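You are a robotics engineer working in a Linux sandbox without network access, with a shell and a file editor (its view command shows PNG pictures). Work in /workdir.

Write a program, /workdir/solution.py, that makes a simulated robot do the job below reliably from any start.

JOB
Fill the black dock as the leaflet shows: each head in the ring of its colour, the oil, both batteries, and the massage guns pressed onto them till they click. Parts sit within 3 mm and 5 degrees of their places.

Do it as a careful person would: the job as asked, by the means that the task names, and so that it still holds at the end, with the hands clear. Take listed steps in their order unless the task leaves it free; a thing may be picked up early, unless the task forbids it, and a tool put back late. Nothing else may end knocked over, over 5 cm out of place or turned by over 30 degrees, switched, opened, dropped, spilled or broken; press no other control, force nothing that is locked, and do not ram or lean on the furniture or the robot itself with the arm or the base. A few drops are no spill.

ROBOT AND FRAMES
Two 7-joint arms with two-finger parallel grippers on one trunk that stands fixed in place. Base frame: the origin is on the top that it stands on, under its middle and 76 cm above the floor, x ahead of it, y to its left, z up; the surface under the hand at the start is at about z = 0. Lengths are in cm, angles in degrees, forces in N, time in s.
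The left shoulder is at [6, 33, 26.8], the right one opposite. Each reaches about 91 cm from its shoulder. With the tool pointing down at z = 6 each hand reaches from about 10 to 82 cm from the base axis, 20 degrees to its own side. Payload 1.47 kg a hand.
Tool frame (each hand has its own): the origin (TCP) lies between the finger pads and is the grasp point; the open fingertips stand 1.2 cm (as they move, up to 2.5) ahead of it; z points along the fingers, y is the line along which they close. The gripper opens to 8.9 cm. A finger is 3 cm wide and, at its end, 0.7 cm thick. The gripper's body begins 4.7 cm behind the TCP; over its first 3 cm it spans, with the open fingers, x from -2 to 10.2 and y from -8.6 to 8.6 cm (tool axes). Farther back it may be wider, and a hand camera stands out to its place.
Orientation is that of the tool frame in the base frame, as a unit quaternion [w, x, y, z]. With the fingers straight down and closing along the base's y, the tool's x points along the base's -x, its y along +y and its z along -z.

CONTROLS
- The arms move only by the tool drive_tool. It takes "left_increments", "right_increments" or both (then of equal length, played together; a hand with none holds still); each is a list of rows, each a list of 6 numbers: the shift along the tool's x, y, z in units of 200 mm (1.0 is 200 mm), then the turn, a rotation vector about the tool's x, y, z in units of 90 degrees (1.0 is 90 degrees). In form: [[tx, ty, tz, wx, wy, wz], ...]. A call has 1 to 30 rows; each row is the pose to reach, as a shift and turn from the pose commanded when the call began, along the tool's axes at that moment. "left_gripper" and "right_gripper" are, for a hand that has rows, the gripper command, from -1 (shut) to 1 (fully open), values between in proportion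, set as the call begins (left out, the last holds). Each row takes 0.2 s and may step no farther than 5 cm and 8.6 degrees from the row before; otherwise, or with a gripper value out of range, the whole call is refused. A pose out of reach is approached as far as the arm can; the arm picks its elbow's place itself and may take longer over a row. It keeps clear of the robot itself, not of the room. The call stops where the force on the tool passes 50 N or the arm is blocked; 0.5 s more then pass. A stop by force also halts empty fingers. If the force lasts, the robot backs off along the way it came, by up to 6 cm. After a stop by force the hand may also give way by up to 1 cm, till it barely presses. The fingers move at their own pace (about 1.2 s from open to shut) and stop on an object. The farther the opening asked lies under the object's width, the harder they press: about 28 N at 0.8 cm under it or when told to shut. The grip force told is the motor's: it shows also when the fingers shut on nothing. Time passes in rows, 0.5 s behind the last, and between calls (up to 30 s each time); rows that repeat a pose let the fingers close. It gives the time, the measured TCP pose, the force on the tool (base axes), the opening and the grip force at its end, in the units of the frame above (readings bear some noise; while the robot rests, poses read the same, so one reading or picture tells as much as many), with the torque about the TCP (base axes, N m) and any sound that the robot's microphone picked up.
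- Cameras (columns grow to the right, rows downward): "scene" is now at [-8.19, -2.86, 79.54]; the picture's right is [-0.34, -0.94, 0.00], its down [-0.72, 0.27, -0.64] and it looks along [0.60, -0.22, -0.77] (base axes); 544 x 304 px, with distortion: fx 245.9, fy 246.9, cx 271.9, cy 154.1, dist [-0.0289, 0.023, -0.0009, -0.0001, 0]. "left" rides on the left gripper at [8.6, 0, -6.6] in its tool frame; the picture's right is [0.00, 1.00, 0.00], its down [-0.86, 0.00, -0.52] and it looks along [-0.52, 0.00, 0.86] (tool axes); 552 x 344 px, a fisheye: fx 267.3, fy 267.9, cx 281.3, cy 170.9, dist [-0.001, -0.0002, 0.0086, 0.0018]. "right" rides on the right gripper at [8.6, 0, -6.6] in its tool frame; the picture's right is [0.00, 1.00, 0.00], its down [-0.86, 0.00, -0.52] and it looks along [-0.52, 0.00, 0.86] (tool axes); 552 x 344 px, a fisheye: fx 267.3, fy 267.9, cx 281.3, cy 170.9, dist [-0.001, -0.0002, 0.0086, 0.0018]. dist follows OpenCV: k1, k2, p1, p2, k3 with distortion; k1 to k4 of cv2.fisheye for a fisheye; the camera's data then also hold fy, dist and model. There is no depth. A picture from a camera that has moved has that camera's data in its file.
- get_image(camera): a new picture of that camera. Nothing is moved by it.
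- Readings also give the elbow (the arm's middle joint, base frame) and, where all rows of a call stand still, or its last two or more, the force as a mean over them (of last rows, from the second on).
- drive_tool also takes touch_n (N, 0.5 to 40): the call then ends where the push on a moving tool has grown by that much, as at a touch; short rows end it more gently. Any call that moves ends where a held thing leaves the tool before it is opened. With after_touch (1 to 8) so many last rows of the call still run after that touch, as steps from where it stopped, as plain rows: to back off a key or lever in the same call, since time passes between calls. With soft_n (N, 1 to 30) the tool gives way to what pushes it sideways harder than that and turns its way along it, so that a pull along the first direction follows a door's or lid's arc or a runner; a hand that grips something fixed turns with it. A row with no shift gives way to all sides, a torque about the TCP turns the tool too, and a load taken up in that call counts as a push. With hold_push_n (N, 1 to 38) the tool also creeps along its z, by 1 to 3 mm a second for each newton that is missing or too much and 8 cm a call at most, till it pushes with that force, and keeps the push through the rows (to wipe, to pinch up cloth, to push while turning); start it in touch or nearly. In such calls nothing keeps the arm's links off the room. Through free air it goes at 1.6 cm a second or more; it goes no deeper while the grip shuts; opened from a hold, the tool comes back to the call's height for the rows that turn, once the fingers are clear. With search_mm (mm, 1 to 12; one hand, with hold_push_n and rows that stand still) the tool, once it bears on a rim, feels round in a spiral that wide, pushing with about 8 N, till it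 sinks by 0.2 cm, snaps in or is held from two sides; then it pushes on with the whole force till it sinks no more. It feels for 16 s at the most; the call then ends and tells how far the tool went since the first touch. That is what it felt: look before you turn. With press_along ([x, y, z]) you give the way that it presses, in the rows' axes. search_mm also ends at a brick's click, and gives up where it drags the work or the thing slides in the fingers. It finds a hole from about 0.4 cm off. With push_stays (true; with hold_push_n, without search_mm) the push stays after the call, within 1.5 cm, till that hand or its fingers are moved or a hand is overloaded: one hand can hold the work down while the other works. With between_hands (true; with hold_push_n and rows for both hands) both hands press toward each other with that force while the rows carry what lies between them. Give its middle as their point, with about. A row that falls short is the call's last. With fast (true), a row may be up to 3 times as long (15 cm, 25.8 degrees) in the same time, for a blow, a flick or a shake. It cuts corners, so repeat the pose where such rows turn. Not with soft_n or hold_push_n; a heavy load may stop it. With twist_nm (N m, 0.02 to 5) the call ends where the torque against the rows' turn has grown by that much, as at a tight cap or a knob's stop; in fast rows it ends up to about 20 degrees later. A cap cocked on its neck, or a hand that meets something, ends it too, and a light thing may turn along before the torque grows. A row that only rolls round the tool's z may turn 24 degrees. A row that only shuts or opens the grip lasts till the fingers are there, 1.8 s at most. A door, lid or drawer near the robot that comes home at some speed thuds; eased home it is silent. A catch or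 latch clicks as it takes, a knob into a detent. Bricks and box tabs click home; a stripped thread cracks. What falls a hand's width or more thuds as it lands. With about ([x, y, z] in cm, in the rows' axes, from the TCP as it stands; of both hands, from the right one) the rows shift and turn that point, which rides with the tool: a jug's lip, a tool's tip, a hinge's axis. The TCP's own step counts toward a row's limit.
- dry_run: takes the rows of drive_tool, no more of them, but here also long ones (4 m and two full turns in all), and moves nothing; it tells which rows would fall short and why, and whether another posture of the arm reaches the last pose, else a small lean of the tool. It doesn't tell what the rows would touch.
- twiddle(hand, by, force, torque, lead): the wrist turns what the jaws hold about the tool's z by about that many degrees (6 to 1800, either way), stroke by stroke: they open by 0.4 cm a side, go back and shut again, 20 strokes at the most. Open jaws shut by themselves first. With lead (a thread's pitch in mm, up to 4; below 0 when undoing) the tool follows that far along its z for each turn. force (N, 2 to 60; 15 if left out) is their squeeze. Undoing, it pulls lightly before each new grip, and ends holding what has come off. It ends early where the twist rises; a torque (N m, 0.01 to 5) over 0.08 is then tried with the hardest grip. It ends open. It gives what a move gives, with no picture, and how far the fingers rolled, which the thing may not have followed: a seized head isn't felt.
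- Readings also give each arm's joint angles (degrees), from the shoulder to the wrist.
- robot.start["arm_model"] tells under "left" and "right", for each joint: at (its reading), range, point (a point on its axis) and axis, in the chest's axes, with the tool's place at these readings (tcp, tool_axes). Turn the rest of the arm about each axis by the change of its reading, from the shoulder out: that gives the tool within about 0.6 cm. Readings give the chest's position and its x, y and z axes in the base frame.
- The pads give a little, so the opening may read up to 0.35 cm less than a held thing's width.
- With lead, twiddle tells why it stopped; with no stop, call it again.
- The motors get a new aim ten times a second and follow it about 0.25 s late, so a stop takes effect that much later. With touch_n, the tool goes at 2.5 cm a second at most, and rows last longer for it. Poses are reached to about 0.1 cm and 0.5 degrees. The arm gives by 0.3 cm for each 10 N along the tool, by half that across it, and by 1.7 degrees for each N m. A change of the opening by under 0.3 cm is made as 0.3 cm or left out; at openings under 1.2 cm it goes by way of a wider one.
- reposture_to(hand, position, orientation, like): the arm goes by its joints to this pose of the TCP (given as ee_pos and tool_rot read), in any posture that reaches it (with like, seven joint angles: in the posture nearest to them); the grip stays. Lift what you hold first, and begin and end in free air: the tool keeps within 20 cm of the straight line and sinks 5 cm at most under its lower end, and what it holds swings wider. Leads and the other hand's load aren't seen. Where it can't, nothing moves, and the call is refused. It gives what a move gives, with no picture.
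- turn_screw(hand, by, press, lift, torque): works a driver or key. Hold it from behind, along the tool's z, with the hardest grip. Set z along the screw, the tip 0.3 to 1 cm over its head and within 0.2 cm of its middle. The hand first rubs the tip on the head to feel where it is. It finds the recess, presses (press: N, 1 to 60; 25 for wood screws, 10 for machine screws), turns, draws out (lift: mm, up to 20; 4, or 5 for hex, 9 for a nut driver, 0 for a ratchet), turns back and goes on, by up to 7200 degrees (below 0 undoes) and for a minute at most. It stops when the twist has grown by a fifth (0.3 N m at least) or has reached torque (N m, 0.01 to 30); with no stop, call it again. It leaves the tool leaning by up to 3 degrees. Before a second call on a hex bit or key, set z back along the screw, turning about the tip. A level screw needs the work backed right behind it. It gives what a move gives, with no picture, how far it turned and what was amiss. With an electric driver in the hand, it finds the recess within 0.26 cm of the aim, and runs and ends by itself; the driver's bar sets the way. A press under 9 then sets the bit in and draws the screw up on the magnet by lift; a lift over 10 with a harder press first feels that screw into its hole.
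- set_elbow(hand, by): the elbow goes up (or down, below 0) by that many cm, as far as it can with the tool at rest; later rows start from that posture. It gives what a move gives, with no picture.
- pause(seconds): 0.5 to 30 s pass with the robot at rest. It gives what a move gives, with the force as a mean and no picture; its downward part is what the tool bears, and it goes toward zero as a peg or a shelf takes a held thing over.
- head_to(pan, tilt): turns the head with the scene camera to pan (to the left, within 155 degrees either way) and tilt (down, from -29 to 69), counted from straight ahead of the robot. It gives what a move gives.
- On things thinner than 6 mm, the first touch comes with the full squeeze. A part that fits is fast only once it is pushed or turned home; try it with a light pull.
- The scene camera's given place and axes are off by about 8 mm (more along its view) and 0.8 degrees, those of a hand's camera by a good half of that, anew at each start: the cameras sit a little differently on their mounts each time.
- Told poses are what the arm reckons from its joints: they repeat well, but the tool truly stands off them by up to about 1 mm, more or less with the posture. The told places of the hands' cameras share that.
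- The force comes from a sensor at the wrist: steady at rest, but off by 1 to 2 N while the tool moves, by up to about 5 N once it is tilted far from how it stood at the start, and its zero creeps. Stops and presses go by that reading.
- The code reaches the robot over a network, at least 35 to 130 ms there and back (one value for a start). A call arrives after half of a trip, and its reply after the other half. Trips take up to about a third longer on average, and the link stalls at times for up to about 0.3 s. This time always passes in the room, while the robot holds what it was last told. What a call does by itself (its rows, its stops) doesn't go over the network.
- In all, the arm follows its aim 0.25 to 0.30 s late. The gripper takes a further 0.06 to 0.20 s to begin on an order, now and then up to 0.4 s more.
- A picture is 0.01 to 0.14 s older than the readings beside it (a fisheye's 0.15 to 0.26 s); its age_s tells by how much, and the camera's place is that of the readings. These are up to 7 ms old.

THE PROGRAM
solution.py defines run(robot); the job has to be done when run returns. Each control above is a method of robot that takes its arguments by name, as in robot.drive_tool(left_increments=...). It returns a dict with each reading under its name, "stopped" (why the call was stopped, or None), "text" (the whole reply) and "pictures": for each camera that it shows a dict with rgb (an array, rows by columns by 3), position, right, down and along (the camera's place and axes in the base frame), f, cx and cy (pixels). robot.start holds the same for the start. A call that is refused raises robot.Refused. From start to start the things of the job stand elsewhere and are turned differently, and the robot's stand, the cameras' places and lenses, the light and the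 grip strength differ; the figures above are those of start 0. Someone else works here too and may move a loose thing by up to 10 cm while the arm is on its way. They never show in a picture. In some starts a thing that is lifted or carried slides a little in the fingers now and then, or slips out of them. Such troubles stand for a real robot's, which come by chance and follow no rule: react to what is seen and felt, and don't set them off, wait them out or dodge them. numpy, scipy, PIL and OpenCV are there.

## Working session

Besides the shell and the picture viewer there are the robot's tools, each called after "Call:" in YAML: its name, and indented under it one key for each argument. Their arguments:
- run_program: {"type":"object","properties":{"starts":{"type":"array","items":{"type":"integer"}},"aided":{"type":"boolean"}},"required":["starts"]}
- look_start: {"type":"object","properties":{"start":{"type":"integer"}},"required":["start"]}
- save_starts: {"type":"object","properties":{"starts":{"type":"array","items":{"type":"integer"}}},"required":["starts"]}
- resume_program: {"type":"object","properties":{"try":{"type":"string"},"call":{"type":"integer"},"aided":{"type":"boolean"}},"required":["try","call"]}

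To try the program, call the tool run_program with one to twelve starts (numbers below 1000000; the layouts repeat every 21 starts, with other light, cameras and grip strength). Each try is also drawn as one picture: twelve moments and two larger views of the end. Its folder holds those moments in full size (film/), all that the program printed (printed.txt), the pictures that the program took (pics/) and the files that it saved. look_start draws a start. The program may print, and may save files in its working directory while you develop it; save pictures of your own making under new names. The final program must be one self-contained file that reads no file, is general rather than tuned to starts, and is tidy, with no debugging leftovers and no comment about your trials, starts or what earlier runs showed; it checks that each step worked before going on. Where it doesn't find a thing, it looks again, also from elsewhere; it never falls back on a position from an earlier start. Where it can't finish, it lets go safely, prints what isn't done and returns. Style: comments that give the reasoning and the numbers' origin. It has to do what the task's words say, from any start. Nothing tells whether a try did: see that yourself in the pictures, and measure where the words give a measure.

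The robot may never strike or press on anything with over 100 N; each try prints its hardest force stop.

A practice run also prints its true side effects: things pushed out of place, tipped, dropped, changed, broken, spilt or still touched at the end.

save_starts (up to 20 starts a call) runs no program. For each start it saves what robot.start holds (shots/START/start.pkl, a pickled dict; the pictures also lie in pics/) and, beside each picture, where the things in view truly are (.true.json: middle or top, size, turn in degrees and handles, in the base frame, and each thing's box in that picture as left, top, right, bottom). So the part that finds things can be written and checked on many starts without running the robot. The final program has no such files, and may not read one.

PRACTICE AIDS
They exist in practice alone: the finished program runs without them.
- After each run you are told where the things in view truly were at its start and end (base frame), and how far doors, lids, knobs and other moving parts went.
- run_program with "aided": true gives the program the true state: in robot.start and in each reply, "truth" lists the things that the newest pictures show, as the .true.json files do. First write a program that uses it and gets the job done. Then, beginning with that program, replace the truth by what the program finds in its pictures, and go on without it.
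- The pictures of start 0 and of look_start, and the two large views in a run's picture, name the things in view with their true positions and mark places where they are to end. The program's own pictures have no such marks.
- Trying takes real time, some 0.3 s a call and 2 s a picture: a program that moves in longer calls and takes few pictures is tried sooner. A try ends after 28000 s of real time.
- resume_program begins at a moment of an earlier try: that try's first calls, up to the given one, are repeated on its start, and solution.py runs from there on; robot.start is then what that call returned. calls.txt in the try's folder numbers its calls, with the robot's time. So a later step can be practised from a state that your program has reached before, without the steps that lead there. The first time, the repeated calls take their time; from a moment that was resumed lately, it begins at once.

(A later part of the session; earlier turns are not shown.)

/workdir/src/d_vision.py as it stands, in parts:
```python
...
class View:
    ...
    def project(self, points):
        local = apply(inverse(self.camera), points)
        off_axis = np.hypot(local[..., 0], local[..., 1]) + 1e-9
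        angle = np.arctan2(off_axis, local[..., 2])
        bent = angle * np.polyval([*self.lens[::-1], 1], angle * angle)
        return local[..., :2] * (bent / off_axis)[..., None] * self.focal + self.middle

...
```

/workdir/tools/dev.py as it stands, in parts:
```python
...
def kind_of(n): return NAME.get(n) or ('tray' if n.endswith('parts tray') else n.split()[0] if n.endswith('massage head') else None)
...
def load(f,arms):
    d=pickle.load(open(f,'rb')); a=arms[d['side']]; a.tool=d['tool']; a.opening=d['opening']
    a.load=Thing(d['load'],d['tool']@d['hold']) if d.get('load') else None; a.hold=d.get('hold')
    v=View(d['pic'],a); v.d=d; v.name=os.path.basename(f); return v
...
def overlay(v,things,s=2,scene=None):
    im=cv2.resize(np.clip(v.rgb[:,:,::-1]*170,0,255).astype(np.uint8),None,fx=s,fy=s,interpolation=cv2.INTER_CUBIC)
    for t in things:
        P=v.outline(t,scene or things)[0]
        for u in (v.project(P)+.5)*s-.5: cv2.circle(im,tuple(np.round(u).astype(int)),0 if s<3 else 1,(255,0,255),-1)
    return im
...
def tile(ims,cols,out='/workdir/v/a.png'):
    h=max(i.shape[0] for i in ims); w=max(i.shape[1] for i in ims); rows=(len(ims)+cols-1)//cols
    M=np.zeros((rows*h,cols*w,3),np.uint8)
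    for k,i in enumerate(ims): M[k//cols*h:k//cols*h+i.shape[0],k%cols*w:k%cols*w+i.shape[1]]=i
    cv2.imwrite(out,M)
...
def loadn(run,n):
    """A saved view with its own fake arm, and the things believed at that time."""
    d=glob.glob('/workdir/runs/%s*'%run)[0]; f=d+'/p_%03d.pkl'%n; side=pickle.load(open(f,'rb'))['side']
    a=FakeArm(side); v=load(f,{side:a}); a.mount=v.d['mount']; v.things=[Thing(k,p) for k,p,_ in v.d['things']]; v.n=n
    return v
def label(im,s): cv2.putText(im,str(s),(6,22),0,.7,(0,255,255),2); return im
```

```bash
cd /workdir; cat tools/dev.py; cat tools/shapefit.py; cat tools/t_plan.py; ls runs/016_start14 | head; ls shots | tr '\n' ' '
```

```text
import pickle,sys,glob,time,os
for f in sorted(glob.glob('/workdir/src/[a-z]_*.py')): exec(compile(open(f).read(),f,'exec'))
np.set_printoptions(precision=2,suppress=True,linewidth=200)
NAME={'massage gun dock':'dock','massage oil bottle':'oil','gun battery':'battery','massage gun':'gun','massage gun dock leaflet':'leaflet'}
def kind_of(n): return NAME.get(n) or ('tray' if n.endswith('parts tray') else n.split()[0] if n.endswith('massage head') else None)
class FakeArm:
    def __init__(s,side): s.side=side; s.mount=np.eye(4); s.load=None
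def load(f,arms):
    d=pickle.load(open(f,'rb')); a=arms[d['side']]; a.tool=d['tool']; a.opening=d['opening']
    a.load=Thing(d['load'],d['tool']@d['hold']) if d.get('load') else None; a.hold=d.get('hold')
    v=View(d['pic'],a); v.d=d; v.name=os.path.basename(f); return v
def true_things(views):
    T={}
    for v in views:
        for t in v.d['truth']:
            k=kind_of(t['name'])
            if k:
                c=SHAPES[k].centre*[1,1,0]+[0,0,t['size'][2]/2]
                th=Thing(k,pose(t['centre'])@turn(Z,t['yaw'])@pose(-c)); th.t=t; T[k,tuple(t['centre'])]=th
    return list(T.values())
def overlay(v,things,s=2,scene=None):
    im=cv2.resize(np.clip(v.rgb[:,:,::-1]*170,0,255).astype(np.uint8),None,fx=s,fy=s,interpolation=cv2.INTER_CUBIC)
    for t in things:
        P=v.outline(t,scene or things)[0]
        for u in (v.project(P)+.5)*s-.5: cv2.circle(im,tuple(np.round(u).astype(int)),0 if s<3 else 1,(255,0,255),-1)
    return im
PAL=np.array([(255,0,255),(90,140,170),(0,0,0),(70,70,70),(160,160,160),(255,255,255),(0,0,255),(0,128,255),(0,255,255),(0,200,0),(180,180,0),(255,60,0),(200,0,140)],np.uint8)
def tile(ims,cols,out='/workdir/v/a.png'):
    h=max(i.shape[0] for i in ims); w=max(i.shape[1] for i in ims); rows=(len(ims)+cols-1)//cols
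    M=np.zeros((rows*h,cols*w,3),np.uint8)
    for k,i in enumerate(ims): M[k//cols*h:k//cols*h+i.shape[0],k%cols*w:k%cols*w+i.shape[1]]=i
    cv2.imwrite(out,M)
def showm(a): return '%s %s'%(a.mount[:3,3],np.degrees(spin(a.mount)))
def crop(v,t,scene,s=5,n=330):
    im=overlay(v,[t],s,scene); c=((v.project(t.centre)+.5)*s).astype(int); im=cv2.copyMakeBorder(im,n,n,n,n,0)
    c=np.clip(c,0,np.array(v.labels.shape[::-1])*s)
    return im[c[1]+n//2:c[1]+n//2+n,c[0]+n//2:c[0]+n//2+n]
def loadn(run,n):
    """A saved view with its own fake arm, and the things believed at that time."""
    d=glob.glob('/workdir/runs/%s*'%run)[0]; f=d+'/p_%03d.pkl'%n; side=pickle.load(open(f,'rb'))['side']
    a=FakeArm(side); v=load(f,{side:a}); a.mount=v.d['mount']; v.things=[Thing(k,p) for k,p,_ in v.d['things']]; v.n=n
    return v
def label(im,s): cv2.putText(im,str(s),(6,22),0,.7,(0,255,255),2); return im
exec(open('/workdir/tools/dev.py').read())
from scipy.optimize import least_squares
def hd(c,g,crown): return [lathe('black',[(0,.55),(.2,.7),(2.2,.7)]),lathe(c,[(2.2,1.1),(3.0,1.1)])]+crown
MODELS={
'wedge':(dict(w1=3.3,d1=2.1,w2=4.05,d2=1.35,w3=4.2,d3=.4,top=6.4),lambda g:hd('yellow',g,[loft('yellow',[(2.9,2.1,2.1),(4.0,g['w1'],g['d1']),(5.3,g['w2'],g['d2']),(g['top'],g['w3'],g['d3'],.15)])])),
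'cushion':(dict(r=1.7,r3=1.62,top=6.15,z=3.25),lambda g:hd('white',g,[lathe('white',[(3.0,1.3),(g['z'],g['r']),(3.95,g['r']),(4.25,1.4)]),lathe('white',[(4.15,1.4),(4.45,g['r']),(5.15,g['r']),(5.45,1.4)]),lathe('white',[(5.35,1.4),(5.65,g['r3']),(g['top'],g['r3'])])])),
'bullet':(dict(z=3.85,r=1.2,h=2.95),lambda g:hd('red',g,[lathe('red',egg(g['z'],g['r'],g['h'],-20))])),
'ball':(dict(z=4.8,r=2.1),lambda g:hd('orange',g,[lathe('orange',egg(g['z'],g['r'],g['r'],-62)+egg(g['z'],g['r'],g['r'],-54))])),
'flat':(dict(z=3.5,r=1.87,top=5.2,rt=1.78),lambda g:hd('green',g,[lathe('green',[(3,1.1),(g['z'],g['r']),(g['top']-.1,g['r']),(g['top'],g['rt'])])])),
'fork':(dict(a=.85,z=3.4,r=.62,x=1.48,z2=4.1,r2=.65,zb=5.75,rb=.75),lambda g:hd('blue',g,[rod('blue',(-g['a'],0,g['z']),(g['a'],0,g['z']),g['r'])]+[s for k in(-1,1) for s in (rod('blue',(k*g['a'],0,g['z']),(k*g['x'],0,g['z2']),g['r']),rod('blue',(k*g['x'],0,g['z2']),(k*g['x'],0,5.7),g['r2']),lathe('blue',egg(g['zb'],g['rb'],g['rb']),pose((k*g['x'],0,0))))])),
'oil':(dict(r=1.7,z1=2.5,z2=7.15,r3=1.68,r4=1.35,z5=8.45,rc=1.05,top=10.),lambda g:[lathe('purple',[(0,g['r']-.1),(.1,g['r']),(g['z1'],g['r'])]),lathe('white',[(g['z1'],g['r']),(g['z2'],g['r'])]),lathe('purple',[(g['z2'],g['r']),(7.5,g['r3']),(8.2,g['r4']),(g['z5'],.8)]),lathe('white',[(g['z5'],g['rc']),(g['top'],g['rc'])])]),
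'battery':(dict(w=3.4,d=4.,c=.85,h=5.5,pw=2.2,pd=2.8,pc=.4,top=7.3,ch=.15),lambda g:[loft('teal',[(0,g['w'],g['d'],g['c']),(g['h'],g['w'],g['d'],g['c'])]),loft('black',[(g['h'],g['pw'],g['pd'],g['pc']),(g['top']-.2,g['pw'],g['pd'],g['pc']),(g['top'],g['pw']-2*g['ch'],g['pd']-2*g['ch'],g['pc'])])]),
'gun':(dict(w=3.5,d=4.05,c=.95,w2=3.15,d2=3.8,zb=8.6,rear=-5.2,r=2.5,b0=1.25,b1=1.7,n0=3.2,rn1=2.17,n2=4.75,rn2=1.47,rs=1.,tip=6.2,rc=1.5),lambda g:(lambda B:[loft('black',[(0,g['w'],g['d'],g['c']),(4.3,g['w2'],g['d2'],g['c'])]),loft('black',[(4.3,g['w2'],g['d2'],g['c']),(7.6,g['w'],g['d'],g['c'])]),lathe('grey',[(g['rear'],g['r']-.1),(g['rear']+.1,g['r']),(g['b0'],g['r'])],B),lathe('teal',[(g['b0'],g['r']),(g['b1'],g['r'])],B),lathe('grey',[(g['b1'],g['r']),(g['n0'],g['r']),(4.05,g['rn1']),(g['n2'],g['rn2'])],B),lathe('steel',[(g['n2'],g['rs']),(g['tip'],g['rs'])],B),lathe('black',[(g['rear']-.03,g['rc']),(g['rear'],g['rc'])],B)])(pose((0,0,g['zb']))@turn(X,90))),
'tray':(dict(w=27.2,d=17.7,h=1.3,wb=27.3,db=17.8),lambda g:[loft('tray',[(0,g['wb'],g['db'],1.2),(.4,g['wb'],g['db'],1.2)])]+[s for k in(-1,1) for s in(block('tray',(-12.8,12.8),(k*8.4,k*g['d']/2),(.4,g['h'])),block('tray',(k*13.1,k*g['w']/2),(-8.1,8.1),(.4,g['h'])))]),
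'dock':(dict(x=11.8,y=10.,ro=1.68,ri=1.,col=7.5,r1=-1.4,r2=-7.2,wy=6.,wi=1.85),lambda g:[block('slate',(-g['x'],g['x']),(-g['y'],g['y']),(0,2.8))]+[s for k,xy in RINGS.items() for at in [pose((np.sign(xy[0])*g['col'],g['r1'] if xy[1]>-3 else g['r2'],2.8))] for s in(lathe(SHAPES[k].key,[(0,g['ro']),(.02,g['ro'])],at),lathe('black',[(0,g['ri']),(.04,g['ri'])],at))]+SHAPES['dock'].solids[13:]),
}
OBS=[]
for d in sorted(glob.glob('/workdir/runs/014_*')):
    arms={s:FakeArm(s) for s in('left','right')}
    V={os.path.basename(f)[2:-4]:load(f,arms) for f in sorted(glob.glob(d+'/p_*.pkl'))}
    T=true_things(V.values()); up=[t for t in T if not t.t['tilt'] and t.kind!='leaflet']
    for t in up:
        if t.kind=='tray': t.pose[2,3]=0
    for side,tags in(('right','dro'),('left','l')):
        own=[t for t in up if (t.centre[1]<-12)==(side=='right')]
        OBS.append((arms[side],[v for k,v in V.items() if k[0] in tags],[Belief(t,(.04,.04,.005),(.1,.1,.4)) for t in own],up))

def q2m(q): return Rotation.from_quat([q[1],q[2],q[3],q[0]]).as_matrix()
D='/workdir/runs/011_start0/p_%s.pkl'; arms={s:FakeArm(s) for s in('left','right')}
def old(n,side):
    d=pickle.load(open(D%n,'rb')); a=arms[side]; l=d['last']; a.tool=pose(l[side+'_ee_pos'],q2m(l[side+'_tool_rot'])); a.opening=l[side+'_width']
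    v=View(d['pic'],a); v.d=d; v.name='p_x'+n; v.rt=pose(l['right_ee_pos'],q2m(l['right_tool_rot'])); return v
VR=[old(f'{k}{i}','right') for k in('dr','tr') for i in range(6)]; VL=[old(f'tl{i}','left') for i in range(7)]+[old(f'dl{i}','left') for i in range(2)]
up=[t for t in true_things(VR+VL) if t.kind!='leaflet']
for t in up:
    if t.kind=='tray': t.pose[2,3]=0
dock=[t for t in up if t.kind=='dock']
OBS.append((arms['right'],VR,[Belief(t,(.04,.04,.005),(.1,.1,.4)) for t in up if t.centre[1]<-12],up))
OBS.append((arms['left'],VL,[Belief(t,(.04,.04,.005),(.1,.1,.4)) for t in up if t.centre[1]>-12 or t.kind=='dock'],up))
class Carried(View):
    @property
    def camera(s): return inverse(s.rt)@s.told@s.arm.mount
for k in ('cushion','wedge','bullet','oil','battery','gun','ball','fork'):
    t=min([t for t in up if t.kind==k],key=lambda t:t.centre[1]); at=old(k+'_at','right')
    h=Thing(k,inverse(at.rt)@t.pose); vs=[old(k+'_held','right')]+[old(f'{k}_{i}','left') for i in range(4)]
    for v in vs:
        v.__class__=Carried; v.blockers=[Thing('fingers',np.eye(4),gripper(round(v.d['last']['right_width']*10))[0])]
    OBS.append((None,vs,[Belief(h,(.3,.3,.2),(2,2,3))],[h]))

for rounds in range(4):
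    for arm,views,B,up in OBS: fit([b for b in B if b.thing.kind!='tray' or rounds],views,up,(12,8,5,3,2) if not rounds else (3,2),arm)
    if not rounds:
        for arm,views,B,up in OBS: fit([b for b in B if b.thing.kind=='tray'],views,up,(4,3))
    for kind,(g,build) in MODELS.items():
        shape=Shape(build(g),SHAPES[kind].key); N=[];O=[];I=[];W=[]
        for arm,views,B,up in OBS:
            for b in B:
                t=b.thing
                if t.kind!=kind: continue
                t.shape=shape
                for v in views:
                    if v.name[2]=='o' or v.name[3]=='_': continue
                    P,n,c=v.outline(t,up)
                    if len(P)<5: continue
                    off,st,sc=v.edges(P,n,c,2.5); inv=inverse(t.pose); Pl=apply(inv,P); nl=n@inv[:3,:3].T
                    sup=np.array([(nl@s.corners.T).max(1) for s in shape.solids]); own=np.argmin(abs(sup-np.sum(nl*Pl,1))+np.array([abs(s.distance(Pl))+(c!=s.colour) for s in shape.solids]),0)
                    N.append(nl); O.append(np.sum(nl*Pl,1)+off/sc); I.append(own); W.append(sc*np.clip(st/.2,0,1)*(1 if arm else 1.5))
        N=np.vstack(N);O=np.hstack(O);I=np.hstack(I);W=np.hstack(W); g0=dict(g)
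        def res(x):
            S=build(dict(zip(g,x))); r=np.zeros(len(N))
            for i,s in enumerate(S): k=I==i; r[k]=(N[k]@s.corners.T).max(1)-O[k]
            return np.r_[r*W,(x-list(g0.values()))*5]
        x0=np.array(list(g.values())); s=least_squares(res,x0,loss='cauchy',f_scale=.4,diff_step=1e-3,max_nfev=8)
        g.update(zip(g,s.x)); shape=Shape(build(g),SHAPES[kind].key)
        for arm,views,B,up in OBS:
            for b in B:
                if b.thing.kind==kind: b.thing.shape=shape
        if rounds==3: print(kind,len(N),np.median(abs(s.fun)).round(2),{k:round(float(v),2) for k,v in g.items()})

ims=[]
for arm,views,B,up in OBS[-10:]:
    print(arm and showm(arm),' '.join('%s'%np.round((b.thing.pose-b.expected)[:3,3],2) for b in B))
    if arm is None: t=B[0].thing; ims+=[crop(v,t,up,(2 if i==0 else 3)-(t.kind in('gun','oil')),270) for i,v in enumerate(views[:3])]
tile(ims,6)

exec(open('/workdir/tools/dev.py').read())
import json
def truth(s):
    seen={}
    for c in ['scene','right','left']:
        for t in json.load(open(f'/workdir/shots/{s}/pics/000_{c}.true.json'))['things']:
            k=kind_of(t['name'])
            if k: seen[k,tuple(t['centre'])]=t
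    T=[]
    for (k,_),t in seen.items():
        sh=SHAPES[k]
        if t.get('tilt'): p=pose(t['centre'])@turn(Z,t['yaw'])@turn(Y,float(os.environ.get('LY',90)))@pose(-sh.centre)
        else: p=pose(t['centre'])@turn(Z,t['yaw'])@pose(-sh.centre*[1,1,0]-[0,0,t['size'][2]/2])
        if k=='tray': p[2,3]=0
        T.append(Thing(k,p))
    return T
class Sim(Arm):
    def __init__(s,side):
        Arm.__init__(s,None,side,{}); s.t=s.home; s.q=follow(side,np.array(s.HOMES[side][1],float),glide(link_poses(side,np.array(s.HOMES[side][1],float))[-1]@STRETCHED_TOOL,s.home))[-1]
    tool=property(lambda s:s.t); joints=property(lambda s:s.q)
def desc(st): return 'y%4.0f l%2.0f%s'%(yaw_and_lean(st.tool)[0],lean_of(st.tool),'^' if st.tool[2,0]>.1 else 'v' if st.tool[2,0]<-.1 else ' ')
if __name__=='__main__':
  for s in map(int,sys.argv[1:]):
    T=truth(s); dock=[t for t in T if t.kind=='dock'][0]; R,L=Sim('right'),Sim('left'); done=[]; out=[]; t0=time.time()
    for kind,pl in PLACES:
        part=min([t for t in T if t.kind==kind and t not in done],key=lambda t:t.centre[1]); none=np.zeros((0,3))
        for tries in range(3):
            room=Rooms(Room(T,none),Room([t for t in T if t is not part],none)); t1=time.time()
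            for tag,goals,lean in (('',turns_of(dock.pose@pl,part.shape.period),DOCK_LEAN),('>spot',free_spots(part,np.eye(4),dock,room),MOST_LEAN)):
                for arm in (R,L):
                    w=way_to_take(arm,part,goals,lean,room)
                    if w: break
                if w: break
            if not w: out.append(kind+' NO PLAN'); break
            st,path=w; q=follow(arm.side,arm.q,path+st.empty_way[::-1]+st.loaded_way)[-1]
            pu,path2,(arm.t,arm.q)=next(ways_to_put(arm,part,st.hold,st.width,goals,lean,room,(st.loaded_way[-1],q)))
            c=st.clearance(room.others); part.pose=pu.where
            if lean_of(st.tool)>5 or tag or c<.6 or pu.clearance(room.others)<.6 or time.time()-t1>3: out.append('%s%s %s %s c%.1f -> %s c%.1f %.0fs'%(kind,tag,arm.side[0],desc(st),c,desc(pu),pu.clearance(room.others),time.time()-t1))
            if arm is L: L.__init__('left')
            if not tag: break
        done.append(part)
    print(s,'%.0fs'%(time.time()-t0),*out,sep=' | ')
calls.txt
film
film.png
log.txt
p_001.pkl
p_002.pkl
p_003.pkl
p_004.pkl
p_005.pkl
p_006.pkl
0 1 10 11 12 13 14 15 16 17 18 19 2 20 3 4 5 6 7 8 9 
```

```bash
cd /workdir; grep -n "" runs/016_start2/log.txt | sed -n '/c485 /,/c570 /p' | cut -c1-330 | head -70; grep -v '^ ' runs/016_start2/printed.txt | tail -30 | cut -c1-400
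```

```text
378:[c485 t1019 r1046] fetch r gun
379:[c485 t1019 r1047] take r gun [54.9  2.1  4.8] y5 l3 c0.64 q[ 23.   9.   0. 107.   0.  64. 118.]
380:[c490 t1035 r1057]  check [99] gun 0.84/1 d0.14 a1.5 err[-0.05 -0.    0.09] y7 t93/91 | cushion 0.79/1 d0.09 a0.1  | tray 0.70/1 d0.12 a0.0  | gun 0.89/1 d0.06 a0.4 
381:[c492 t1041 r1060]  feel left -0.04 F [-0.1 -0.9 -0.2] off [ 0.09 -0.03 -0.05]
382:[c496 t1046 r1066]  hold 100 gun ['0.78', '0.63', '0.75'] d [-0.03  0.04  0.21] rot [-0.  0.  0.] w4.00 err[ 0.02  0.07 -0.14] y10 t93/92
383:[c497 t1048 r1068]    elbow [  10.   40.   33.   90.  -23.   60. -134.] [  14.   39.   28.   90.  -19.   59. -137.]
384:[c497 t1048 r1068] put r 
385:[c500 t1054 r1074]  hold 101 gun ['0.89', '0.88', '0.81'] d [0.07 0.03 0.06] rot [-0.  0.  0.] w4.00 err[-0.04 -0.04 -0.15] y-147 t90/89
386:[c500 t1054 r1074]  check [101] 
387:[c500 t1054 r1074] lower r gun [37.5 22.1  4.5] y-90 l0 c2.07 SPOT q[ 51.  41.  12.  83.  -9.  57. -25.]
388:[c502 t1062 r1082]  feel left 0.10 F [-0.2 -0.7 -1.4] off [-0.03  0.01  0.1 ]
389:[c506 t1067 r1087]  check [102] gun 0.83/1 d0.38 a3.7 err[-0.03  0.11  0.08] y-4 t86/85
390:[c506 t1067 r1087] fetch r gun
391:[c506 t1067 r1089] take r gun [37.5 22.   3.9] y-90 l41 c1.05 q[ 51.  39.  13.  81.  -9.  60. -24.]
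392:[c509 t1073 r1093]  check [103] gun 0.92/1 d0.17 a1.4 err[-0.06 -0.05  0.08] y4 t85/85
393:[c511 t1078 r1097]  feel left 0.00 F [ 0.1 -0.5 -0.4] off [0.02 0.04 0.03]
394:[c515 t1084 r1106]  hold 104 gun ['0.96', '0.94', '0.39'] d [ 0.02  0.05 -0.09] rot [-0. -0.  0.] w4.00 err[-0.03 -0.15  0.09] y4 t85/84
395:[c516 t1086 r1109]    elbow [ 20.  38.  42. 117.  28.   0. -70.] [ 38.  32.  24. 112.  65.   9. -97.]
396:[c516 t1086 r1109] put r 
397:[c517 t1087 r1111]    drive_tool STOP stopped in row 1 (right hand): the held thing left the tool; the commanded pose is now the measured one HEARD None F [ 0.  -0.9 -0.4] w 0.0 [37.49 21.88  7.81]
398:Looking again: stopped in row 1 (right hand): the held thing left the tool; the commanded pose is now the measured one
399:[c517 t1087 r1111] recover r 
400:[c520 t1093 r1115] survey r 
401:[c529 t1112 r1129]  check [105, 106, 107] 
402:[c529 t1112 r1131]  search [105, 106, 107] [38. 20.  3.] not:  hunches []
403:      found gun 0.81 [37.81 21.23  2.14] yaw 106 tilt 85 err[ 0.01  0.03 -0.06] y20 t85/85 
404:[c529 t1112 r1131] fetch r gun
405:[c529 t1112 r1135] take r gun [37.5 23.4  3.7] y86 l25 c0.84 q[ 49.  18.  16.  97.  -2.  56. -76.]
406:[c533 t1132 r1147]  check [108] gun 0.79/1 d0.13 a1.7 err[-0.07 -0.03  0.01] y2 t85/85
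407:[c535 t1137 r1151]  feel left 0.03 F [ 0.1 -0.8 -0.6] off [0.   0.01 0.04]
408:[c539 t1142 r1159]  hold 109 gun ['0.85', '0.86', '0.91'] d [ 0.01 -0.01  0.09] rot [-0. -0.  0.] w4.00 err[-0.09 -0.04 -0.05] y-0 t85/85
409:[c539 t1142 r1159] put r 
410:[c540 t1147 r1165]    drive_tool STOP stopped in row 17 (right hand): the held thing left the tool; the commanded pose is now the measured one HEARD None F [ 0.3 -0.9  0.1] w 0.0 [33.9  21.49  7.86]
411:Looking again: stopped in row 17 (right hand): the held thing left the tool; the commanded pose is now the measured one
412:[c540 t1147 r1165] recover r 
413:[c543 t1154 r1170] survey r 
414:Looking again: the right arm fell short of a pose
415:[c544 t1154 r1171] recover r 
416:[c547 t1158 r1174] survey r 
417:Looking again: the right arm fell short of a pose
418:[c548 t1159 r1174] recover r 
419:[c551 t1163 r1177] survey r 
420:Looking again: the right arm fell short of a pose
421:[c552 t1164 r1178] recover r 
422:[c555 t1168 r1180] survey r 
423:Looking again: the right arm fell short of a pose
424:[c556 t1169 r1181] recover r 
425:[c559 t1173 r1183] survey r 
426:Looking again: the right arm fell short of a pose
427:[c560 t1174 r1184] recover r 
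428:[c563 t1178 r1187] survey r 
429:Looking again: the right arm fell short of a pose
430:[c564 t1178 r1187] recover r 
431:[c567 t1182 r1189] survey r 
432:Looking again: the right arm fell short of a pose
433:[c568 t1183 r1190] recover r 
434:[c571 t1187 r1193] survey r 
435:Looking again: the right arm fell short of a pose
436:[c572 t1188 r1193] recover r 
437:[c575 t1192 r1196] survey r 
438:Looking again: the right arm fell short of a pose
439:[c576 t1193 r1197] recover r 
440:[c579 t1197 r1199] survey r 
441:Looking again: the right arm fell short of a pose
442:[c580 t1198 r1200] recover r 
443:[c583 t1202 r1202] survey r 
444:Looking again: the right arm fell short of a pose
445:[c584 t1202 r1203] recover r 
446:[c587 t1206 r1205] survey r 
447:Looking again: the right arm fell short of a pose
Looking again: the bullet did not go down
Looking again: the bullet did not go down
Looking again: the bullet did not go down
Looking again: the bullet did not go down
Looking again: the bullet did not go down
Looking again: the bullet did not go down
Looking again: the bullet did not go down
Looking again: the bullet did not go down
Not done: bullet, gun
[c757 t1412 r1355] end
```

```bash
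cd /workdir; cat > /tmp/a.py <<'E'
exec(open('/workdir/tools/dev.py').read())
import json
for s in (2,6,13,14,16,1,5,18):
    for c in ['scene']:
        for t in json.load(open(f'/workdir/shots/{s}/pics/000_{c}.true.json'))['things']:
            if kind_of(t['name']) in('gun',): print(s,{k:v for k,v in t.items() if k!='box'})
ims=[]
for n in range(97,109):
    v=loadn('016_start2',n); g=[t for t in v.things if t.kind=='gun']+([v.arm.load] if v.arm.load else [])
    ims.append(label(overlay(v,g,1),'%d c%d'%(n,v.d['calls'])))
tile(ims,3)
E
OMP_NUM_THREADS=1 python /tmp/a.py
```

```text
2 {'name': 'massage gun', 'centre': [57.8, -51.0, 6.0], 'size': [5.0, 11.4, 11.1], 'yaw': 171.0, 'tilt': 0, 'foot_top_z': [0.4, 11.5]}
2 {'name': 'massage gun', 'centre': [56.8, 2.7, 3.0], 'size': [5.0, 11.4, 11.1], 'yaw': 4.0, 'tilt': 91, 'foot_top_z': [0.3, 5.6]}
6 {'name': 'massage gun', 'centre': [57.9, -49.2, 6.0], 'size': [5.0, 11.4, 11.1], 'yaw': 179.0, 'tilt': 0, 'foot_top_z': [0.4, 11.5]}
6 {'name': 'massage gun', 'centre': [55.7, 4.1, 3.0], 'size': [5.0, 11.4, 11.1], 'yaw': -30.0, 'tilt': 92, 'foot_top_z': [0.3, 5.7]}
13 {'name': 'massage gun', 'centre': [52.8, -56.8, 6.0], 'size': [5.0, 11.4, 11.1], 'yaw': -179.0, 'tilt': 0, 'foot_top_z': [0.4, 11.5]}
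13 {'name': 'massage gun', 'centre': [52.5, -1.2, 3.0], 'size': [5.0, 11.4, 11.1], 'yaw': -26.0, 'tilt': 92, 'foot_top_z': [0.3, 5.7]}
14 {'name': 'massage gun', 'centre': [58.0, -49.6, 6.0], 'size': [5.0, 11.4, 11.1], 'yaw': 180.0, 'tilt': 0, 'foot_top_z': [0.4, 11.5]}
14 {'name': 'massage gun', 'centre': [58.1, 1.1, 2.6], 'size': [5.0, 11.4, 11.1], 'yaw': 61.0, 'tilt': 85, 'foot_top_z': [-0.4, 5.6]}
16 {'name': 'massage gun', 'centre': [57.3, -52.7, 6.0], 'size': [5.0, 11.4, 11.1], 'yaw': -177.0, 'tilt': 0, 'foot_top_z': [0.4, 11.5]}
16 {'name': 'massage gun', 'centre': [57.0, 6.4, 3.0], 'size': [5.0, 11.4, 11.1], 'yaw': -20.0, 'tilt': 92, 'foot_top_z': [0.3, 5.6]}
1 {'name': 'massage gun', 'centre': [57.9, -51.2, 6.0], 'size': [5.0, 11.4, 11.1], 'yaw': -178.0, 'tilt': 0, 'foot_top_z': [0.4, 11.5]}
1 {'name': 'massage gun', 'centre': [53.1, 3.7, 6.0], 'size': [5.0, 11.4, 11.1], 'yaw': -100.0, 'tilt': 0, 'foot_top_z': [0.4, 11.5]}
5 {'name': 'massage gun', 'centre': [57.4, -56.1, 6.0], 'size': [5.0, 11.4, 11.1], 'yaw': -172.0, 'tilt': 0, 'foot_top_z': [0.4, 11.5]}
5 {'name': 'massage gun', 'centre': [57.2, -0.9, 6.0], 'size': [5.0, 11.4, 11.1], 'yaw': 85.0, 'tilt': 0, 'foot_top_z': [0.4, 11.5]}
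18 {'name': 'massage gun', 'centre': [55.3, -44.4, 6.0], 'size': [5.0, 11.4, 11.1], 'yaw': -96.0, 'tilt': 0, 'foot_top_z': [0.4, 11.5]}
18 {'name': 'massage gun', 'centre': [57.1, 6.9, 6.0], 'size': [5.0, 11.4, 11.1], 'yaw': 2.0, 'tilt': 0, 'foot_top_z': [0.4, 11.5]}
```

View /workdir/v/a.png

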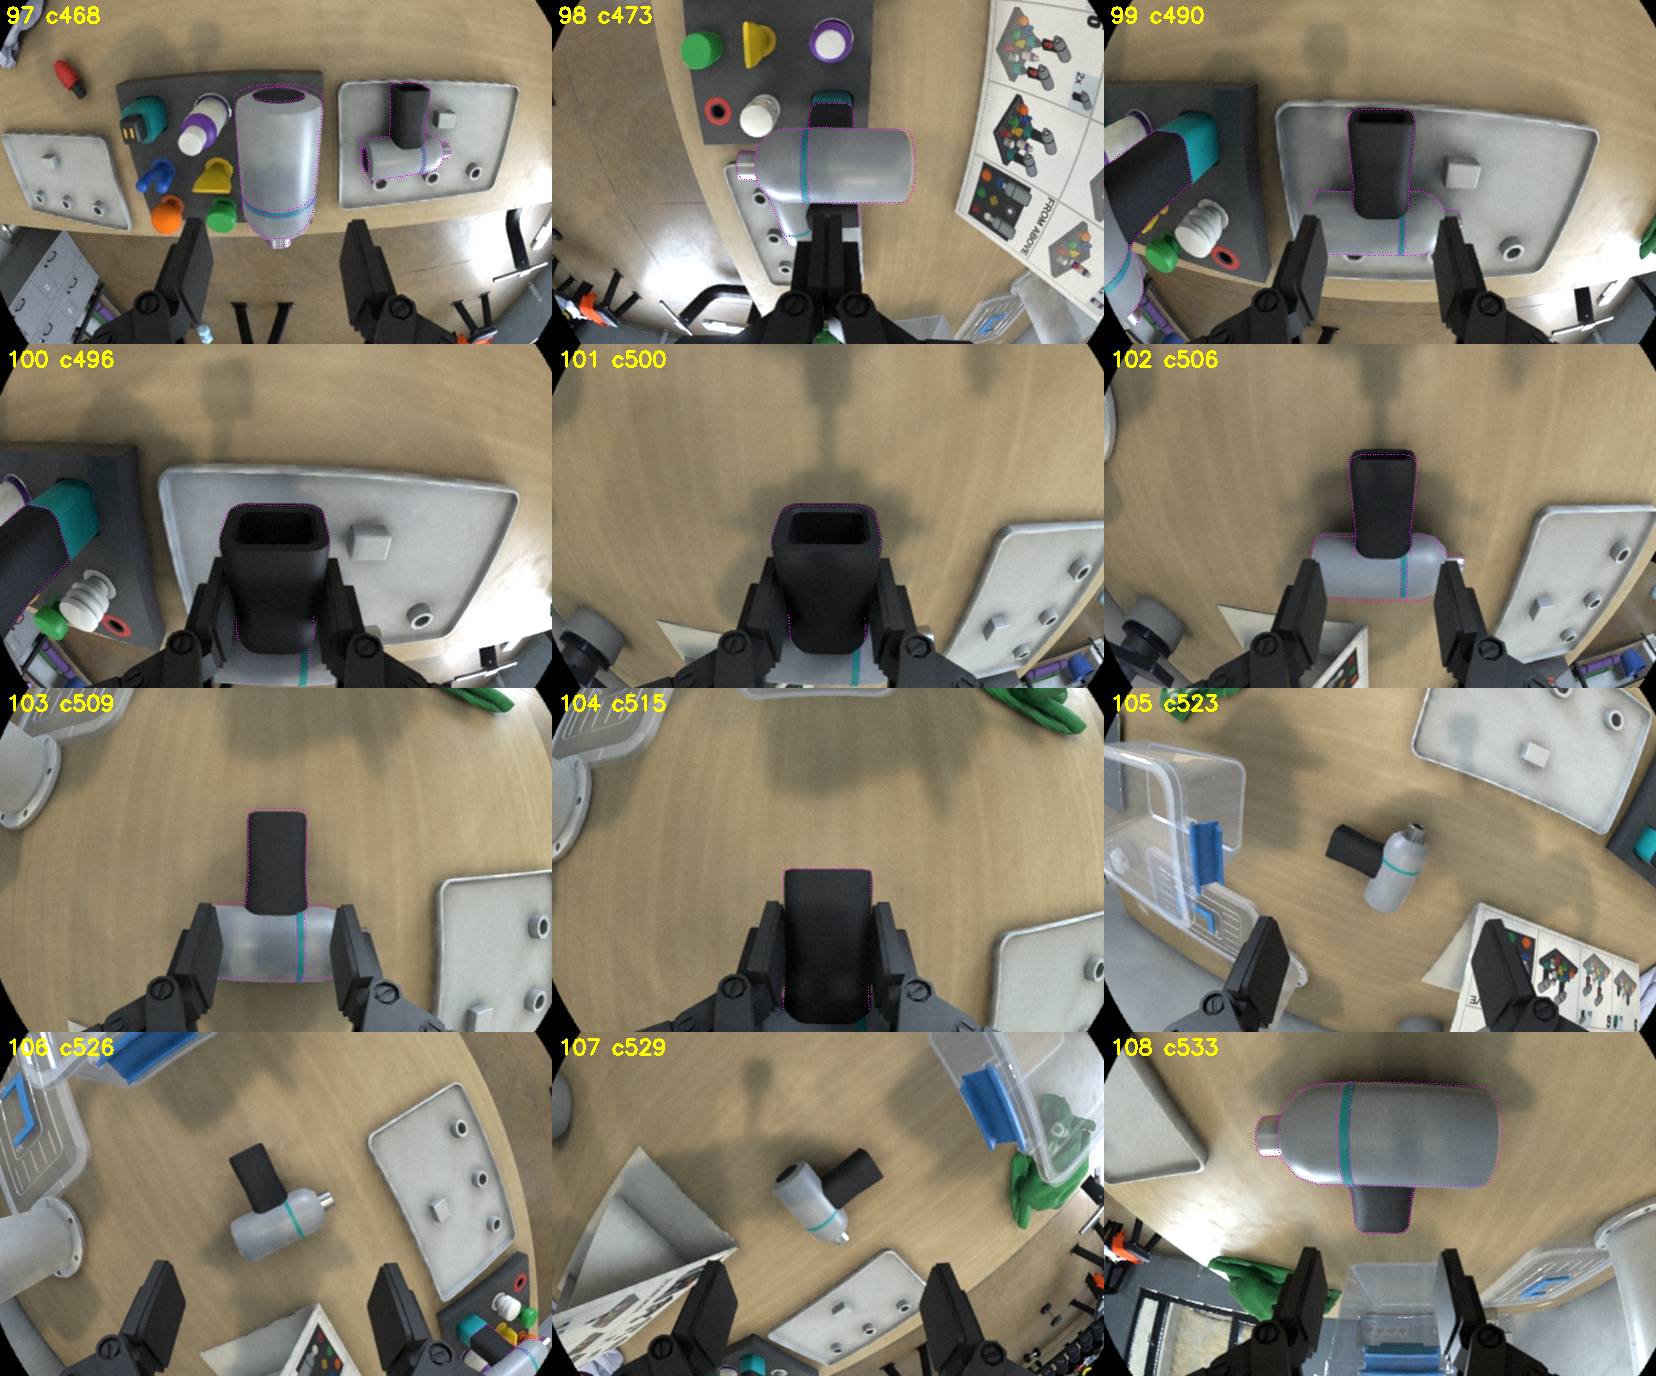

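```bash
cd /workdir; cat > /tmp/a.py <<'E'
exec(open('/workdir/tools/dev.py').read())
ims=[]
for run,n in (('016_start16',25),('016_start16',26),('016_start16',33),('016_start16',34),('016_start0',25),('016_start9',26)):
    v=loadn(run,n); t=v.arm.load
    if t is None: continue
    print(run,n,t.kind)
    im=overlay(v,[t],5,v.things); c=((v.project(t.centre)+.5)*5).astype(int)
    ims.append(label(im[max(c[1]-330,0):c[1]+270,c[0]-270:c[0]+270].copy(),'%s %d'%(run,n)))
tile(ims,3)
E
OMP_NUM_THREADS=1 python /tmp/a.py; grep -h "bullet" shots/0/pics/000_scene.true.json | head -3; python - <<'E'
import json
for t in json.load(open('/workdir/shots/0/pics/000_scene.true.json'))['things']: print(t['name'],t['centre'],t['size'],t.get('foot_top_z'))
E
```

```text
016_start16 25 bullet
016_start16 26 bullet
016_start16 33 bullet
016_start16 34 bullet
016_start0 25 fork
016_start9 26 fork
{"time_s": 0.0, "things": [{"name": "massage gun dock", "centre": [51.3, -27.1, 1.4], "size": [23.6, 20.0, 2.8], "yaw": 10.0, "tilt": 0, "foot_top_z": [0.0, 2.9], "box": [239, 123, 311, 184]}, {"name": "ball massage head", "centre": [62.0, -4.9, 3.9], "size": [4.2, 4.2, 6.9], "yaw": 94.0, "tilt": 0, "foot_top_z": [0.4, 7.3], "box": [208, 136, 219, 148]}, {"name": "flat massage head", "centre": [60.8, 11.1, 3.0], "size": [3.8, 3.8, 5.2], "yaw": 94.0, "tilt": 0, "foot_top_z": [0.4, 5.6], "box": [168, 150, 179, 161]}, {"name": "bullet massage head", "centre": [63.5, -47.4, 3.8], "size": [2.4, 2.4, 6.8], "yaw": 87.0, "tilt": 0, "foot_top_z": [0.4, 7.2], "box": [303, 110, 309, 121]}, {"name": "fork massage head", "centre": [58.8, 2.9, 3.6], "size": [4.5, 2.2, 6.5], "yaw": 142.0, "tilt": 0, "foot_top_z": [0.4, 6.9]}, {"name": "wedge massage head", "centre": [62.8, -63.4, 3.6], "size": [4.2, 2.2, 6.4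], "yaw": 87.0, "tilt": 0, "foot_top_z": [0.4, 6.8], "box": [334, 103, 343, 110]}, {"name": "cushion massage head", "centre": [61.7, -52.3, 3.5], "size": [3.5, 3.5, 6.2], "yaw": 107.0, "tilt": 0, "foot_top_z": [0.4, 6.6], "box": [314, 109, 322, 122]}, {"name": "massage oil bottle", "centre": [54.9, -44.4, 5.4], "size": [3.4, 3.3, 10.0], "yaw": 87.0, "tilt": 0, "foot_top_z": [0.4, 10.4], "box": [303, 118, 314, 139]}, {"name": "gun battery", "centre": [54.0, -65.4, 4.1], "size": [3.4, 4.0, 7.3], "yaw": 87.0, "tilt": 0, "foot_top_z": [0.4, 7.7], "box": [345, 111, 358, 129]}, {"name": "gun battery", "centre": [52.0, 12.9, 4.1], "size": [3.4, 4.0, 7.3], "yaw": 94.0, "tilt": 0, "foot_top_z": [0.4, 7.7], "box": [166, 166, 180, 185]}, {"name": "massage gun", "centre": [54.4, -54.9, 6.0], "size": [5.0, 11.4, 11.1], "yaw": 177.0, "tilt": 0, "foot_top_z": [0.4, 11.5], "box": [320, 108, 347, 134]}, {"name": "massage gun", "centre": [52.7, 2.4, 6.0], "size": [5.0, 11.4, 11.1], "yaw": 4.0, "tilt": 0, "foot_top_z": [0.4, 11.5], "box": [180, 148, 213, 176]}, {"name": "right massage gun parts tray", "centre": [56.7, 2.8, 1.0], "size": [27.5, 18.0, 2.0], "yaw": 94.0, "tilt": 0, "foot_top_z": [0.0, 2.0], "box": [161, 137, 238, 193]}, {"name": "massage gun dock leaflet", "centre": [24.0, -11.8, 13.3], "size": [42.0, 19.3, 26.5], "yaw": 96.0, "tilt": 0, "foot_top_z": [0.0, 26.5], "box": [180, 167, 337, 284]}, {"name": "left massage gun parts tray", "centre": [58.4, -55.2, 1.0], "size": [27.5, 18.0, 2.0], "yaw": 87.0, "tilt": 0, "foot_top_z": [0.0, 2.0], "box": [291, 105, 361, 145]}, {"name": "table box left latch", "centre": [31.3, 32.7, 11.9], "handles": [[31.3, 32.8, 11.1]], "moves": "turns", "axis": [1.0, 0.02, 0.0], "pivot": [31.3, 33.4, 13.8], "now": 148.0, "shut_open": [0.0, 150.0], "box":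 [89, 222, 106, 252]}]}
massage gun dock [51.3, -27.1, 1.4] [23.6, 20.0, 2.8] [0.0, 2.9]
ball massage head [62.0, -4.9, 3.9] [4.2, 4.2, 6.9] [0.4, 7.3]
flat massage head [60.8, 11.1, 3.0] [3.8, 3.8, 5.2] [0.4, 5.6]
bullet massage head [63.5, -47.4, 3.8] [2.4, 2.4, 6.8] [0.4, 7.2]
fork massage head [58.8, 2.9, 3.6] [4.5, 2.2, 6.5] [0.4, 6.9]
wedge massage head [62.8, -63.4, 3.6] [4.2, 2.2, 6.4] [0.4, 6.8]
cushion massage head [61.7, -52.3, 3.5] [3.5, 3.5, 6.2] [0.4, 6.6]
massage oil bottle [54.9, -44.4, 5.4] [3.4, 3.3, 10.0] [0.4, 10.4]
gun battery [54.0, -65.4, 4.1] [3.4, 4.0, 7.3] [0.4, 7.7]
gun battery [52.0, 12.9, 4.1] [3.4, 4.0, 7.3] [0.4, 7.7]
massage gun [54.4, -54.9, 6.0] [5.0, 11.4, 11.1] [0.4, 11.5]
massage gun [52.7, 2.4, 6.0] [5.0, 11.4, 11.1] [0.4, 11.5]
right massage gun parts tray [56.7, 2.8, 1.0] [27.5, 18.0, 2.0] [0.0, 2.0]
massage gun dock leaflet [24.0, -11.8, 13.3] [42.0, 19.3, 26.5] [0.0, 26.5]
left massage gun parts tray [58.4, -55.2, 1.0] [27.5, 18.0, 2.0] [0.0, 2.0]Traceback (most recent call last):
  File "<stdin>", line 2, in <module>
KeyError: 'size'
```

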